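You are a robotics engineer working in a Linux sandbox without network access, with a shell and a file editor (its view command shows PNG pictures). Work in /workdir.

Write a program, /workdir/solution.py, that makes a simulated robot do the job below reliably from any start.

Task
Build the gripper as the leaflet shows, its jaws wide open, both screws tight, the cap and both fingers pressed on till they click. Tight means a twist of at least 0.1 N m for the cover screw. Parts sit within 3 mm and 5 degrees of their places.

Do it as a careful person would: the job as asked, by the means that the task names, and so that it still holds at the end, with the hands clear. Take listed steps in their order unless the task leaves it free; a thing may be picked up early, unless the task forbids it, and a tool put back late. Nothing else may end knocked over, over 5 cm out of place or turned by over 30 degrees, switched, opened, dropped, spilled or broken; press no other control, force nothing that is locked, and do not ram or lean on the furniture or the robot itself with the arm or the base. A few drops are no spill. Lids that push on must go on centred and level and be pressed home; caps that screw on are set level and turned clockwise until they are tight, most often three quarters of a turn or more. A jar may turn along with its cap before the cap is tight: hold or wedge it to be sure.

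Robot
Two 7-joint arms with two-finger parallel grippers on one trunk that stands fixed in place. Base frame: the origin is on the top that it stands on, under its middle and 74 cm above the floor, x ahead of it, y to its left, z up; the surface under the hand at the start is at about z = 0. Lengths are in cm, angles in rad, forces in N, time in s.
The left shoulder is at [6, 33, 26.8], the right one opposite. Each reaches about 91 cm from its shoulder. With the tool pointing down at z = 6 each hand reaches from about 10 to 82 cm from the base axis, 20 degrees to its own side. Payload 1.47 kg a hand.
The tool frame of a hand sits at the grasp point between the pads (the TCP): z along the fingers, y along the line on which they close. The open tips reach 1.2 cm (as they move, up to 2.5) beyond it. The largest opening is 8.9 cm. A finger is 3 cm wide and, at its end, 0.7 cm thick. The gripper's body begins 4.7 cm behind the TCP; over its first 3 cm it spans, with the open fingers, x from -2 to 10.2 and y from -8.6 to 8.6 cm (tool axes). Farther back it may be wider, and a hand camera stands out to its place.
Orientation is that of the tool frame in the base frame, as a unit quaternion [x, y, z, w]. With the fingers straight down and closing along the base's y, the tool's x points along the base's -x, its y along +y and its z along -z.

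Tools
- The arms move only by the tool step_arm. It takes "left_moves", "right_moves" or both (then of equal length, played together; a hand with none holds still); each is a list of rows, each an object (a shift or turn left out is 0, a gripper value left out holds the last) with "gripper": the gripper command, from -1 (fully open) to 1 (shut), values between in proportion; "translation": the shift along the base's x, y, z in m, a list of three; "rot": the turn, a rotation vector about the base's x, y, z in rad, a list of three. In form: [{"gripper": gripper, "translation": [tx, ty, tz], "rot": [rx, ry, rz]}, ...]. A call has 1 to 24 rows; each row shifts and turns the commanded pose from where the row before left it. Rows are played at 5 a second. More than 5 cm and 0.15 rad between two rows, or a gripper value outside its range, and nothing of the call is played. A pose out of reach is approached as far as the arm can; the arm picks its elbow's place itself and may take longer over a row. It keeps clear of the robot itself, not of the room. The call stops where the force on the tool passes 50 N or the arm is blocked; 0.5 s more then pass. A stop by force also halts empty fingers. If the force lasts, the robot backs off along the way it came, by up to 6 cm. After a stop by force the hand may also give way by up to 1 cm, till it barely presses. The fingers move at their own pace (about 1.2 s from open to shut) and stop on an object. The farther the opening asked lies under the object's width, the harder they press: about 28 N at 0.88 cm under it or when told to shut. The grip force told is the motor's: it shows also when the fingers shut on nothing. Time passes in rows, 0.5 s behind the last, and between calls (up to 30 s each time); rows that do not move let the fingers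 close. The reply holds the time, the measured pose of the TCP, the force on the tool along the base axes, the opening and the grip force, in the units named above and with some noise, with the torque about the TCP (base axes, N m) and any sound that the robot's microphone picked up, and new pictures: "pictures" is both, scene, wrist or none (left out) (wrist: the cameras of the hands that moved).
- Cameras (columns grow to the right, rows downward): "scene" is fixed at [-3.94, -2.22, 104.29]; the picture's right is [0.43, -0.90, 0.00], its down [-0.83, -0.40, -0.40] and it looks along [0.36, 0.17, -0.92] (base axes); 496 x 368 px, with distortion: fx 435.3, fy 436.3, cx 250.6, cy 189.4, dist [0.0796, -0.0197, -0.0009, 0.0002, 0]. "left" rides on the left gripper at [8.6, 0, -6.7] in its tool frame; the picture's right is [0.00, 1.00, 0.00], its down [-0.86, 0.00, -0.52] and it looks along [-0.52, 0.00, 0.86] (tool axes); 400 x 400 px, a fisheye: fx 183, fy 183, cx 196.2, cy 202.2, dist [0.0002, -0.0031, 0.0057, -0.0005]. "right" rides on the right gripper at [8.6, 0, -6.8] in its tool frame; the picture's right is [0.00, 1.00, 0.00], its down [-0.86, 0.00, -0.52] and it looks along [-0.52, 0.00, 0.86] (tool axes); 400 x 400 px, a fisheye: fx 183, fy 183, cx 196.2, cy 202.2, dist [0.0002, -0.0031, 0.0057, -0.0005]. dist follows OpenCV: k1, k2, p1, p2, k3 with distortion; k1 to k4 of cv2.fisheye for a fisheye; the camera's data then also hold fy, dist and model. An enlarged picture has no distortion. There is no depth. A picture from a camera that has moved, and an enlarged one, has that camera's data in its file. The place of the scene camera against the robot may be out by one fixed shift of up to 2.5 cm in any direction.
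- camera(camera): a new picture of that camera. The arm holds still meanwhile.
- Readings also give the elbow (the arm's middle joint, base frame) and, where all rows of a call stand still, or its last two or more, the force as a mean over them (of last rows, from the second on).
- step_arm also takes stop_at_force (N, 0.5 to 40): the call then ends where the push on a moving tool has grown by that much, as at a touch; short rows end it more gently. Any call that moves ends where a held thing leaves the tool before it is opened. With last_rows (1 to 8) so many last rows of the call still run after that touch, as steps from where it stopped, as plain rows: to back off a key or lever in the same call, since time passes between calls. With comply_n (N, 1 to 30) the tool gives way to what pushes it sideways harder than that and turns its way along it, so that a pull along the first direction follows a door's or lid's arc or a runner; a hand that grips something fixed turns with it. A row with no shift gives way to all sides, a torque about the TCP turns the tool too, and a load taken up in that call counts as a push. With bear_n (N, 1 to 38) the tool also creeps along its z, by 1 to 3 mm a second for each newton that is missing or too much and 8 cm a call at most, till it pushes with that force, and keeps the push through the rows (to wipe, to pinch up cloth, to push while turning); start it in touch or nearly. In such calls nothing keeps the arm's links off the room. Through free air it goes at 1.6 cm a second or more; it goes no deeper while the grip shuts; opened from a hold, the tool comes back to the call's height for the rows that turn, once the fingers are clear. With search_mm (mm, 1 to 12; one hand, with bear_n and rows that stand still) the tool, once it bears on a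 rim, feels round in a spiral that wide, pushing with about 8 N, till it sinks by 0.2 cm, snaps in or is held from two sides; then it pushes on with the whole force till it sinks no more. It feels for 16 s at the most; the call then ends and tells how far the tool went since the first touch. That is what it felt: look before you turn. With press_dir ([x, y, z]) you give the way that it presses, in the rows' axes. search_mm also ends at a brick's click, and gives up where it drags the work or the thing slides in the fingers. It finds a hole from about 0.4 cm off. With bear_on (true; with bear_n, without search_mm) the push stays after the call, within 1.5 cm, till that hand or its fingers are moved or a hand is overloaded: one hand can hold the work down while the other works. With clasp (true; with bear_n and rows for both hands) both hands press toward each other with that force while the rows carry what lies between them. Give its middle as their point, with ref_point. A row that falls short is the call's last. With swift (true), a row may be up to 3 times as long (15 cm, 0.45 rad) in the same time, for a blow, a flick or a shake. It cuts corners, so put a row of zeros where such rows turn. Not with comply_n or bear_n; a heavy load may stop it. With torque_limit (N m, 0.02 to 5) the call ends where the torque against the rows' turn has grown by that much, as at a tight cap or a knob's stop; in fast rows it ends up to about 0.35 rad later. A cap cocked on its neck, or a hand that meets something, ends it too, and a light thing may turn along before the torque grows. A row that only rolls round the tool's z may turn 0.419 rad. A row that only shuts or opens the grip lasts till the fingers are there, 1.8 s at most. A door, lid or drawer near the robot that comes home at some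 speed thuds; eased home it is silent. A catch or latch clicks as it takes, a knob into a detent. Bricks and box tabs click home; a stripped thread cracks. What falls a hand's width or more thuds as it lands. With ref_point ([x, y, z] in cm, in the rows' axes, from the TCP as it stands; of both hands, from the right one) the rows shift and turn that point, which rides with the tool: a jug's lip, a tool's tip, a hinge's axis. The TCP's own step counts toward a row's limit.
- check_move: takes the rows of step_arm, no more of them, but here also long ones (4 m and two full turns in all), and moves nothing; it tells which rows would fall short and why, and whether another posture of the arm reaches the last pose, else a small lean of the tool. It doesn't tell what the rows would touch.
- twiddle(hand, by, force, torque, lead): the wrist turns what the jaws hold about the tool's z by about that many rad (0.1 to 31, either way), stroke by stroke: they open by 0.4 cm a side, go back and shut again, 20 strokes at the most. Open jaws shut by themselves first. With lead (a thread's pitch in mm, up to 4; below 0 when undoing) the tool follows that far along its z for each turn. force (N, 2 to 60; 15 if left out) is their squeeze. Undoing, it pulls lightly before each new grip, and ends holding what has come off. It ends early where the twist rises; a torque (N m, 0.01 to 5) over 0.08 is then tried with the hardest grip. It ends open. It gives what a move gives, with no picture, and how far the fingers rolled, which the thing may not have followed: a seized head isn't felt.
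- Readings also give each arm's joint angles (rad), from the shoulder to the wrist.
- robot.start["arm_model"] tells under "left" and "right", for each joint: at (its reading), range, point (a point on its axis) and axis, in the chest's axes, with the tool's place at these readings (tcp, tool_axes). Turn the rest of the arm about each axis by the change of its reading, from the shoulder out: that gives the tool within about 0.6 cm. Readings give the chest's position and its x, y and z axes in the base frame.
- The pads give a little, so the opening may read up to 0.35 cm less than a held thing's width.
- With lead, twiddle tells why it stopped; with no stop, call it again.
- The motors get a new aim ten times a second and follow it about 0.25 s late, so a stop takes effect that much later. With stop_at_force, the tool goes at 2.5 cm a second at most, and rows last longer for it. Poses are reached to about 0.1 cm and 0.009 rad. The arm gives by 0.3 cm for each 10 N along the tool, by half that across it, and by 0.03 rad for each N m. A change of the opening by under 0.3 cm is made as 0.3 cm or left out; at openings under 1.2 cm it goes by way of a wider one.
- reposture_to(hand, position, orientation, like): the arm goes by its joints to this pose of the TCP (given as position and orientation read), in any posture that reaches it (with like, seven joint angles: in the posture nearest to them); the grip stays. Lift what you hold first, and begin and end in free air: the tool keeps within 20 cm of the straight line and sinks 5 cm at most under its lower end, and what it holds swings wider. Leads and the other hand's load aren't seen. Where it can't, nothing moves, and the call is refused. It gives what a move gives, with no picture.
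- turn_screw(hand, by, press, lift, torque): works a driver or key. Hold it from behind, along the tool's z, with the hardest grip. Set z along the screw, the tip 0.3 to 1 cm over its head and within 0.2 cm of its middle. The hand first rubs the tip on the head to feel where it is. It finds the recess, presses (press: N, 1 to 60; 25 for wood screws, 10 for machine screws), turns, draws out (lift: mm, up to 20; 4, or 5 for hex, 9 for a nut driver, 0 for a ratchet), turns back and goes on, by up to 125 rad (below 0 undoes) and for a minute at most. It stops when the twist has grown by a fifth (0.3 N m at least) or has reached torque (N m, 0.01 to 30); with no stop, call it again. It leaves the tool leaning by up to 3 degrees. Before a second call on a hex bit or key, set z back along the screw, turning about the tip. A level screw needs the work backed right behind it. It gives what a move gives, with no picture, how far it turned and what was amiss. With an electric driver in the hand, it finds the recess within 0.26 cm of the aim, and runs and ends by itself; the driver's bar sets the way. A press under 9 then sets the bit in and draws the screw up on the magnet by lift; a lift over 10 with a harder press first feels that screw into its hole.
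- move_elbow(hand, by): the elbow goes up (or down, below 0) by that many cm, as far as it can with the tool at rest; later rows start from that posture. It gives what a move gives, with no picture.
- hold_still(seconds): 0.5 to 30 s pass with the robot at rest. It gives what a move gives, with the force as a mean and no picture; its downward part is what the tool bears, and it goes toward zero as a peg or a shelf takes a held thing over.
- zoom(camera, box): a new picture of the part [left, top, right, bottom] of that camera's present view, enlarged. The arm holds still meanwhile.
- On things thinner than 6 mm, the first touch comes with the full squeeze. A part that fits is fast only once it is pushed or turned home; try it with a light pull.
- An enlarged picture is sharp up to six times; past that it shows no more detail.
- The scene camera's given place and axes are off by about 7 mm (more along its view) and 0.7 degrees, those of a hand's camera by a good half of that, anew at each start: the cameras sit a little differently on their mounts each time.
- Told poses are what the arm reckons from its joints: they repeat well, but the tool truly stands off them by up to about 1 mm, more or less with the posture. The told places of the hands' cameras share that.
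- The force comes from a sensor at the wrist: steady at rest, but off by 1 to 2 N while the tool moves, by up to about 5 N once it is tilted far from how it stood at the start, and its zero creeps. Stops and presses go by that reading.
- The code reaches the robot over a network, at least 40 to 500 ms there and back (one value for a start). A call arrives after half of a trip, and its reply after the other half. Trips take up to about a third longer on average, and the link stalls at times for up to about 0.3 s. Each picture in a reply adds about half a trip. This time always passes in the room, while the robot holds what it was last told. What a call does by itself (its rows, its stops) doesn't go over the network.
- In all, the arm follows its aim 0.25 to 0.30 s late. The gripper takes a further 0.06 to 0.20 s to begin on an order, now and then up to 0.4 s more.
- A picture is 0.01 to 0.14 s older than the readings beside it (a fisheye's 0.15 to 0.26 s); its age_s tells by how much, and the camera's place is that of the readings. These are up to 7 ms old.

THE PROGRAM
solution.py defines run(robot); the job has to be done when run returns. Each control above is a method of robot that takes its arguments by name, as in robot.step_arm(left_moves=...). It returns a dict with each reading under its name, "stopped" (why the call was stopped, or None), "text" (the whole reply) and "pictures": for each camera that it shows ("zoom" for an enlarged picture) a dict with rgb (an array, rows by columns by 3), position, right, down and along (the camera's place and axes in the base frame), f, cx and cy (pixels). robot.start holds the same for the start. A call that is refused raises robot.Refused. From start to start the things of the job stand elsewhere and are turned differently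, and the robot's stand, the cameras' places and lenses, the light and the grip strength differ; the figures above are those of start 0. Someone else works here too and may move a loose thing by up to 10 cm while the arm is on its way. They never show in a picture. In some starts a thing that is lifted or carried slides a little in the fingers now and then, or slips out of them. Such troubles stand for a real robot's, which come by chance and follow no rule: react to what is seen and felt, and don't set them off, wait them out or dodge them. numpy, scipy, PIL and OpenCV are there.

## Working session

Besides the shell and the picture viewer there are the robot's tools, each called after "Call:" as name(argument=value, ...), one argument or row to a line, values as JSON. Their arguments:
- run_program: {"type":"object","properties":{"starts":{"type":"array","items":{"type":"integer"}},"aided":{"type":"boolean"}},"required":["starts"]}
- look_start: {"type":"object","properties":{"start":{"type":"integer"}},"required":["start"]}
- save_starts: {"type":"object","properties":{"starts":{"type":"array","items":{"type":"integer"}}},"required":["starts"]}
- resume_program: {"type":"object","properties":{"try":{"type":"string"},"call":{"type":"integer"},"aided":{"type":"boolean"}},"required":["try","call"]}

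Start 0 reads:
time: 0.0
left_position: [44.67, 40.77, 31.54]
left_orientation: [0.0, 1.0, -0.001, 0.0]
left_wrist_force: [0.0, 0.0, 0.0]
left_torque: [0.0, 0.0, 0.0]
left_finger_gap: 8.87
left_finger_force: 0.0
left_joint angles: [-1.138, -0.429, 0.77, 2.075, 0.3, 1.393, 2.67]
left_elbow: [5.6, 23.49, 55.0]
right_position: [46.19, 2.72, 26.45]
right_orientation: [0.0, 1.0, 0.0, 0.0]
right_wrist_force: [0.0, 0.0, 0.0]
right_torque: [0.0, 0.0, 0.0]
right_finger_gap: 8.87
right_finger_force: 0.1
right_joint angles: [0.593, 0.211, 0.148, 1.677, -0.033, 1.257, -2.393]
right_elbow: [14.9, -26.11, 54.4]
chest position: [-0.01, 0.0, 26.79]
chest axes: [[1.0, 0.0, 0.0], [0.0, 1.0, 0.0], [0.0, 0.0, 1.0]]
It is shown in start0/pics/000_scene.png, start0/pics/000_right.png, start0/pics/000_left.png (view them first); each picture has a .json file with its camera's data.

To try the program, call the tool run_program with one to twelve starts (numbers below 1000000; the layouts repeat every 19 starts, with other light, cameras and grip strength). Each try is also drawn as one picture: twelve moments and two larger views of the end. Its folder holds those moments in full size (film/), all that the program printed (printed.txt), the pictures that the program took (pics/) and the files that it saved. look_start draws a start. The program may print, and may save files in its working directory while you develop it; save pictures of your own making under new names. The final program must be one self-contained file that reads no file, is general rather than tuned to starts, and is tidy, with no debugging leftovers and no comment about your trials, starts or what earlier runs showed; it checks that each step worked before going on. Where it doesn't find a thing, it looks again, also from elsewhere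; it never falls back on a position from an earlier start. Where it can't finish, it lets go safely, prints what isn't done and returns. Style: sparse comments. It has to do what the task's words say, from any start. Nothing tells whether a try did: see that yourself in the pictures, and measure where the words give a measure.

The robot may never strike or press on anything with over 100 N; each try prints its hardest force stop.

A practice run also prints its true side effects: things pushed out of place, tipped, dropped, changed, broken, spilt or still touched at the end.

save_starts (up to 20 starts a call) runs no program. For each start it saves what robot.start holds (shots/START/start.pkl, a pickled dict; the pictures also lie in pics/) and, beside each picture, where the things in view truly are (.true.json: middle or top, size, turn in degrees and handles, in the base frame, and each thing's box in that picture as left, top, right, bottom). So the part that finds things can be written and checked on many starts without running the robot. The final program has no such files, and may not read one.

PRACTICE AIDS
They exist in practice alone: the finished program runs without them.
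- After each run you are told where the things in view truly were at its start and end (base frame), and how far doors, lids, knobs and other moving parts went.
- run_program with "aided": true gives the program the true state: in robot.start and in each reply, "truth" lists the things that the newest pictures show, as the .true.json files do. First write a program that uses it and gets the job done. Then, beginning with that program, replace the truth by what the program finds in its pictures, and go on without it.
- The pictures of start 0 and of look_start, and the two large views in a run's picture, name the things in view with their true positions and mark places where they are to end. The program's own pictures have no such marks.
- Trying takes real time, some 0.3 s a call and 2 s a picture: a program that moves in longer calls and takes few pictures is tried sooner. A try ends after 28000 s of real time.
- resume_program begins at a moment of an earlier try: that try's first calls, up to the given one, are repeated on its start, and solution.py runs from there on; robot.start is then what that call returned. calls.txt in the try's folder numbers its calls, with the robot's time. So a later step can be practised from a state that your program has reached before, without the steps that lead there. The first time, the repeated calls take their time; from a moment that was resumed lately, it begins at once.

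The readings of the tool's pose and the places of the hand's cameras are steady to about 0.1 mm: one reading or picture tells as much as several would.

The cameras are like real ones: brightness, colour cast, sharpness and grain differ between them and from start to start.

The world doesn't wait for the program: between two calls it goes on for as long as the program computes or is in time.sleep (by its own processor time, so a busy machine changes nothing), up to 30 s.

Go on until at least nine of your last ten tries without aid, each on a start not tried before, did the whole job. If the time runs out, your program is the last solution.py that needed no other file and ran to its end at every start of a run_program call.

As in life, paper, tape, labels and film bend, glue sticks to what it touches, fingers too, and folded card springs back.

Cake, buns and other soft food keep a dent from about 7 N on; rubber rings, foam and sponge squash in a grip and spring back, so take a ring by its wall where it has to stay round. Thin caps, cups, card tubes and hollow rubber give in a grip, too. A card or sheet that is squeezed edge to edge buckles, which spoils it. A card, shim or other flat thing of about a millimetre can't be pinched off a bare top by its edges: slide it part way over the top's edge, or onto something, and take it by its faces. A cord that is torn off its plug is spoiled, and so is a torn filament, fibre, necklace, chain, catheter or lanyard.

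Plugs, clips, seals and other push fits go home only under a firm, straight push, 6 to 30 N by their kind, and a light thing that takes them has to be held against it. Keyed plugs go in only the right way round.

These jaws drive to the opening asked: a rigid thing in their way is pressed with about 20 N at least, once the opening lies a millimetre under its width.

```bash
cd /workdir; ls -laR . | head -50; cat start0/pics/*.json; nproc; free -g; python3 -c "import cv2, scipy, numpy; print(cv2.__version__, scipy.__version__, numpy.__version__)"; pip list 2>/dev/null
```

```text
.:
total 16
drwxr-xr-x  4 agent agent 4096 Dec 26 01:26 .
drwxr-xr-x 22 root  root  4096 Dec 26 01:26 ..
drwxr-xr-x  2 agent agent 4096 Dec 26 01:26 pics
drwxr-xr-x  3 agent agent 4096 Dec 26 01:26 start0

./pics:
total 8
drwxr-xr-x 2 agent agent 4096 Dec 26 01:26 .
drwxr-xr-x 4 agent agent 4096 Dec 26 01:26 ..

./start0:
total 12
drwxr-xr-x 3 agent agent 4096 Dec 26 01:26 .
drwxr-xr-x 4 agent agent 4096 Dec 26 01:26 ..
drwxr-xr-x 2 agent agent 4096 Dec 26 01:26 pics

./start0/pics:
total 732
drwxr-xr-x 2 agent agent   4096 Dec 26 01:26 .
drwxr-xr-x 3 agent agent   4096 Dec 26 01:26 ..
-rw-r--r-- 1 agent agent    269 Jan  1  1970 000_left.json
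-rw-r--r-- 1 agent agent 229720 Jan  1  1970 000_left.png
-rw-r--r-- 1 agent agent    266 Jan  1  1970 000_right.json
-rw-r--r-- 1 agent agent 227425 Jan  1  1970 000_right.png
-rw-r--r-- 1 agent agent    274 Jan  1  1970 000_scene.json
-rw-r--r-- 1 agent agent 264030 Jan  1  1970 000_scene.png
{"position": [35.91, 40.74, 38.29], "right": [0.0004, 1.0, -0.0025], "down": [0.8558, 0.001, 0.5173], "along": [0.5173, -0.0023, -0.8558], "f": 183.0, "cx": 196.2, "cy": 202.2, "fy": 183.0, "dist": [0.0002, -0.0031, 0.0057, -0.0005], "model": "fisheye", "age_s": 0.173}{"position": [37.6, 2.69, 33.22], "right": [-0.0001, 1.0, -0.001], "down": [0.856, 0.0007, 0.5171], "along": [0.5171, -0.0009, -0.856], "f": 183.0, "cx": 196.2, "cy": 202.2, "fy": 183.0, "dist": [0.0002, -0.0031, 0.0057, -0.0005], "model": "fisheye", "age_s": 0.159}{"position": [-3.94, -2.22, 104.29], "right": [0.4309, -0.9024, 0.0], "down": [-0.829, -0.3958, -0.3951], "along": [0.3566, 0.1703, -0.9186], "f": 435.3, "cx": 250.6, "cy": 189.4, "fy": 436.3, "dist": [0.0796, -0.0197, -0.0009, 0.0002, 0], "model": "radial", "age_s": 0.028}2
               total        used        free      shared  buff/cache   available
Mem:               3           0           3           0           0           3
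Swap:              0           0           0
4.12.0 1.16.1 2.3.5
```

View /workdir/start0/pics/000_scene.png

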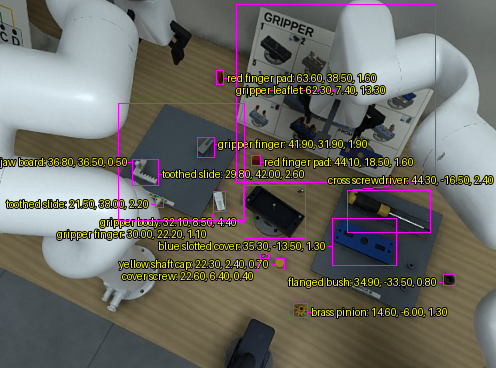

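View /workdir/start0/pics/000_right.png

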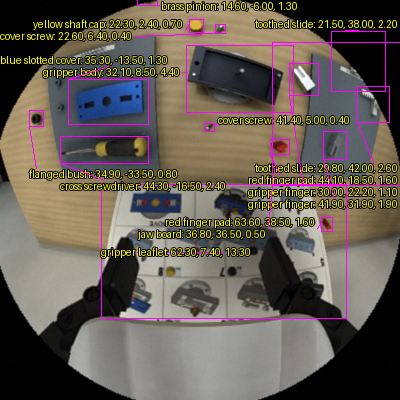

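View /workdir/start0/pics/000_left.png

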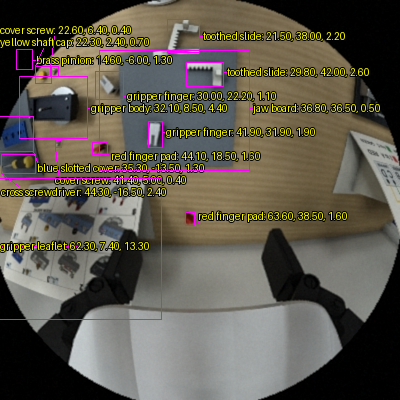

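Call:
save_starts(
  starts=[0,1,2,3,4,5,6,7,8,9,10,11,12,13,14,15,16,17,18],
)

```text
shots/0: start.pkl, pics/000_scene.true.json, pics/000_right.true.json, pics/000_left.true.json
shots/1: start.pkl, pics/000_scene.true.json, pics/000_right.true.json, pics/000_left.true.json
shots/2: start.pkl, pics/000_scene.true.json, pics/000_right.true.json, pics/000_left.true.json
shots/3: start.pkl, pics/000_scene.true.json, pics/000_right.true.json, pics/000_left.true.json
shots/4: start.pkl, pics/000_scene.true.json, pics/000_right.true.json, pics/000_left.true.json
shots/5: start.pkl, pics/000_scene.true.json, pics/000_right.true.json, pics/000_left.true.json
shots/6: start.pkl, pics/000_scene.true.json, pics/000_right.true.json, pics/000_left.true.json
shots/7: start.pkl, pics/000_scene.true.json, pics/000_right.true.json, pics/000_left.true.json
shots/8: start.pkl, pics/000_scene.true.json, pics/000_right.true.json, pics/000_left.true.json
shots/9: start.pkl, pics/000_scene.true.json, pics/000_right.true.json, pics/000_left.true.json
shots/10: start.pkl, pics/000_scene.true.json, pics/000_right.true.json, pics/000_left.true.json
shots/11: start.pkl, pics/000_scene.true.json, pics/000_right.true.json, pics/000_left.true.json
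shots/12: start.pkl, pics/000_scene.true.json, pics/000_right.true.json, pics/000_left.true.json
shots/13: start.pkl, pics/000_scene.true.json, pics/000_right.true.json, pics/000_left.true.json
shots/14: start.pkl, pics/000_scene.true.json, pics/000_right.true.json, pics/000_left.true.json
shots/15: start.pkl, pics/000_scene.true.json, pics/000_right.true.json, pics/000_left.true.json
shots/16: start.pkl, pics/000_scene.true.json, pics/000_right.true.json, pics/000_left.true.json
shots/17: start.pkl, pics/000_scene.true.json, pics/000_right.true.json, pics/000_left.true.json
shots/18: start.pkl, pics/000_scene.true.json, pics/000_right.true.json, pics/000_left.true.json
```

Call:
look_start(
  start=1,
)

```text
time: 0.0
left_position: [31.43, 23.4, 37.09]
left_orientation: [0.0, 1.0, -0.001, 0.001]
left_wrist_force: [0.0, 0.0, 0.0]
left_torque: [0.0, 0.0, 0.0]
left_finger_gap: 8.89
left_finger_force: 0.1
left_joint angles: [1.117, -0.801, -0.442, 2.203, -0.314, 1.681, -2.379]
left_elbow: [0.21, 49.9, 50.6]
right_position: [37.83, -10.18, 36.35]
right_orientation: [0.0, 1.0, 0.0, 0.0]
right_wrist_force: [0.0, 0.0, 0.0]
right_torque: [0.0, 0.0, 0.0]
right_finger_gap: 8.89
right_finger_force: 0.0
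right_joint angles: [0.946, -0.3, -0.267, 1.948, -0.079, 1.484, -2.445]
right_elbow: [4.9, -36.89, 56.3]
chest position: [-0.01, -0.0, 26.8]
chest axes: [[1.0, 0.0004, 0.0], [-0.0004, 1.0, 0.0], [0.0, 0.0, 1.0]]
pictures: runs/002_start1/pics/000_scene.png, runs/002_start1/pics/000_right.png, runs/002_start1/pics/000_left.png
```

```bash
cd /workdir; ls shots/0 shots/0/pics; cat shots/0/pics/000_scene.true.json; echo; python3 -c "
import pickle
s=pickle.load(open('shots/0/start.pkl','rb'))
for k,v in s.items():
    if k=='pictures':
        for c,p in v.items(): print(c,{a:(b.shape if a=='rgb' else b) for a,b in p.items()})
    else: print(k,':',v)
"
```

```text
shots/0:
pics
start.pkl

shots/0/pics:
000_left.json
000_left.png
000_left.true.json
000_right.json
000_right.png
000_right.true.json
000_scene.json
000_scene.png
000_scene.true.json
{"time_s": 0.0, "things": [{"name": "gripper body", "centre": [32.1, 8.5, 4.4], "size": [13.6, 9.6, 8.8], "yaw": -102.0, "tilt": 0, "foot_top_z": [0.0, 8.8], "box": [243, 185, 305, 238]}, {"name": "toothed slide", "centre": [29.8, 42.0, 2.6], "size": [6.7, 4.7, 3.4], "yaw": -90.0, "tilt": 0, "foot_top_z": [0.9, 4.3], "box": [132, 159, 158, 185]}, {"name": "red finger pad", "centre": [44.1, 18.5, 1.6], "size": [1.4, 2.2, 3.1], "yaw": -158.0, "tilt": 0, "foot_top_z": [0.0, 3.1], "box": [251, 155, 260, 165]}, {"name": "toothed slide", "centre": [21.5, 38.0, 2.2], "size": [6.7, 4.7, 3.4], "yaw": -11.0, "tilt": 9, "foot_top_z": [0.0, 4.4], "box": [155, 197, 163, 207]}, {"name": "red finger pad", "centre": [63.6, 38.5, 1.6], "size": [1.4, 2.2, 3.1], "yaw": 138.0, "tilt": 0, "foot_top_z": [0.0, 3.1], "box": [216, 70, 223, 84]}, {"name": "brass pinion", "centre": [14.6, -6.0, 1.3], "size": [2.8, 2.9, 2.6], "yaw": -56.0, "tilt": 0, "foot_top_z":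 [0.0, 2.6], "box": [293, 303, 307, 317]}, {"name": "blue slotted cover", "centre": [35.3, -13.5, 1.3], "size": [13.6, 5.8, 0.8], "yaw": -90.0, "tilt": 0, "foot_top_z": [0.9, 1.7], "box": [332, 218, 396, 265]}, {"name": "flanged bush", "centre": [34.9, -33.5, 0.8], "size": [2.4, 2.4, 1.6], "yaw": 73.0, "tilt": 0, "foot_top_z": [0.0, 1.6], "box": [443, 274, 455, 285]}, {"name": "gripper finger", "centre": [30.0, 22.2, 1.1], "size": [2.0, 2.0, 4.6], "yaw": -112.0, "tilt": 106, "foot_top_z": [-0.6, 2.9], "box": [213, 191, 225, 211]}, {"name": "gripper finger", "centre": [41.9, 31.9, 1.9], "size": [2.0, 2.0, 4.6], "yaw": -12.0, "tilt": 90, "foot_top_z": [0.9, 2.9], "box": [197, 137, 214, 157]}, {"name": "yellow shaft cap", "centre": [22.3, 2.4, 0.7], "size": [2.2, 2.2, 1.4], "yaw": 144.0, "tilt": 0, "foot_top_z": [0.0, 1.5], "box": [275, 258, 284, 269]}, {"name": "cover screw", "centre": [41.4, 5.0, 0.4], "size": [1.1, 1.1, 1.6], "yaw": 129.0, "tilt": 75, "foot_top_z": [-0.3, 1.2]}, {"name": "cover screw", "centre": [22.6, 6.4, 0.4], "size": [1.1, 1.1, 1.6], "yaw": -37.0, "tilt": 75, "foot_top_z": [-0.3, 1.2], "box": [260, 253, 268, 258]}, {"name": "gripper leaflet", "centre": [62.3, 7.4, 13.3], "size": [42.0, 19.3, 26.5], "yaw": -90.0, "tilt": 0, "foot_top_z": [0.0, 26.5], "box": [236, 4, 435, 182]}, {"name": "cross screwdriver", "centre": [44.3, -16.5, 2.4], "size": [20.4, 3.4, 3.1], "yaw": -90.0, "tilt": 0, "foot_top_z": [0.9, 4.0], "handles": [[44.3, -10.9, 2.4]], "box": [347, 190, 430, 232]}, {"name": "jaw board", "centre": [36.8, 36.5, 0.5], "size": [24.0, 26.0, 0.9], "yaw": -90.0, "tilt": 0, "foot_top_z": [0.0, 0.9], "box": [118, 103, 244, 220]}]}
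stopped : None
text : time: 0.0
left_position: [44.67, 40.77, 31.54]
left_orientation: [0.0, 1.0, -0.001, 0.0]
left_wrist_force: [0.0, 0.0, 0.0]
left_torque: [0.0, 0.0, 0.0]
left_finger_gap: 8.87
left_finger_force: 0.0
left_joint angles: [-1.138, -0.429, 0.77, 2.075, 0.3, 1.393, 2.67]
left_elbow: [5.6, 23.49, 55.0]
right_position: [46.19, 2.72, 26.45]
right_orientation: [0.0, 1.0, 0.0, 0.0]
right_wrist_force: [0.0, 0.0, 0.0]
right_torque: [0.0, 0.0, 0.0]
right_finger_gap: 8.87
right_finger_force: 0.1
right_joint angles: [0.593, 0.211, 0.148, 1.677, -0.033, 1.257, -2.393]
right_elbow: [14.9, -26.11, 54.4]
chest position: [-0.01, 0.0, 26.79]
chest axes: [[1.0, 0.0, 0.0], [0.0, 1.0, 0.0], [0.0, 0.0, 1.0]]
time : 0.0
left_position : [44.67, 40.77, 31.54]
left_orientation : [0.0, 1.0, -0.001, 0.0]
left_wrist_force : [0.0, 0.0, 0.0]
left_torque : [0.0, 0.0, 0.0]
left_finger_gap : 8.87
left_finger_force : 0.0
left_joint angles : [-1.138, -0.429, 0.77, 2.075, 0.3, 1.393, 2.67]
left_elbow : [5.6, 23.49, 55.0]
right_position : [46.19, 2.72, 26.45]
right_orientation : [0.0, 1.0, 0.0, 0.0]
right_wrist_force : [0.0, 0.0, 0.0]
right_torque : [0.0, 0.0, 0.0]
right_finger_gap : 8.87
right_finger_force : 0.1
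right_joint angles : [0.593, 0.211, 0.148, 1.677, -0.033, 1.257, -2.393]
right_elbow : [14.9, -26.11, 54.4]
chest position : [-0.01, 0.0, 26.79]
chest axes : [[1.0, 0.0, 0.0], [0.0, 1.0, 0.0], [0.0, 0.0, 1.0]]
scene {'position': array([ -3.94,  -2.22, 104.29]), 'right': array([ 0.4309, -0.9024,  0.    ]), 'down': array([-0.829 , -0.3958, -0.3951]), 'along': array([ 0.3566,  0.1703, -0.9186]), 'f': 435.3, 'cx': 250.6, 'cy': 189.4, 'fy': 436.3, 'dist': array([ 0.0796, -0.0197, -0.0009,  0.0002,  0.    ]), 'model': 'radial', 'age_s': 0.028, 'rgb': (368, 496, 3)}
right {'position': array([37.6 ,  2.69, 33.22]), 'right': array([-1.e-04,  1.e+00, -1.e-03]), 'down': array([8.560e-01, 7.000e-04, 5.171e-01]), 'along': array([ 0.5171, -0.0009, -0.856 ]), 'f': 183.0, 'cx': 196.2, 'cy': 202.2, 'fy': 183.0, 'dist': array([ 0.0002, -0.0031,  0.0057, -0.0005]), 'model': 'fisheye', 'age_s': 0.159, 'rgb': (400, 400, 3)}
left {'position': array([35.91, 40.74, 38.29]), 'right': array([ 4.0e-04,  1.0e+00, -2.5e-03]), 'down': array([0.8558, 0.001 , 0.5173]), 'along': array([ 0.5173, -0.0023, -0.8558]), 'f': 183.0, 'cx': 196.2, 'cy': 202.2, 'fy': 183.0, 'dist': array([ 0.0002, -0.0031,  0.0057, -0.0005]), 'model': 'fisheye', 'age_s': 0.173, 'rgb': (400, 400, 3)}
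arm_model : {'left': {'at': [-1.1383, -0.42935, 0.76934, 2.0752, 0.30055, 1.39295, 2.67018], 'range': [[-3.05433, 3.05433], [-2.02458, 2.05949], [-3.05433, 3.05433], [-0.05236, 3.15905], [-3.05433, 3.05433], [-1.65806, 3.10669], [-3.05433, 3.05433]], 'point': [[6.0, 33.0, 0.0], [6.0, 33.0, 0.0], [0.89, 21.92, 26.64], [5.64, 23.51, 28.21], [37.88, 37.36, 29.42], [37.88, 37.36, 29.42], [44.66, 40.8, 19.71]], 'axis': [[0.0, 0.0, -1.0], [-0.9079, 0.4192, 0.0], [0.1745, 0.378, -0.9092], [-0.3871, 0.8754, 0.2896], [-0.877, -0.4465, 0.1776], [-0.454, 0.891, -0.0017], [-0.0001, 0.0018, 1.0]], 'slides': [False, False, False, False, False, False, False], 'tcp': [44.66, 40.77, 4.74], 'tool_axes': [[-1.0, 0.0001, -0.0001], [0.0001, 1.0, -0.0018], [0.0001, -0.0018, -1.0]]}, 'right': {'at': [0.59376, 0.21101, 0.1487, 1.67656, -0.03299, 1.25681, -2.3925], 'range': [[-3.05433, 3.05433], [-2.02458, 2.05949], [-3.05433, 3.05433], [-0.05236, 3.15905], [-3.05433, 3.05433], [-1.65806, 3.10669], [-3.05433, 3.05433]], 'point': [[6.0, -33.0, 0.0], [6.0, -33.0, 0.0], [11.08, -29.57, 28.65], [14.86, -26.08, 27.57], [40.63, -2.45, 24.35], [40.63, -2.45, 24.35], [46.19, 2.73, 14.64]], 'axis': [[0.0, 0.0, 1.0], [-0.5595, 0.8288, 0.0], [0.1735, 0.1172, 0.9778], [-0.6735, 0.7386, 0.031], [0.6962, 0.6478, -0.3091], [-0.6813, 0.732, -0.0003], [0.0, -0.0004, -1.0]], 'slides': [False, False, False, False, False, False, False], 'tcp': [46.19, 2.72, -0.34], 'tool_axes': [[-1.0, -0.0004, 0.0], [-0.0004, 1.0, -0.0004], [0.0, -0.0004, -1.0]]}}
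```

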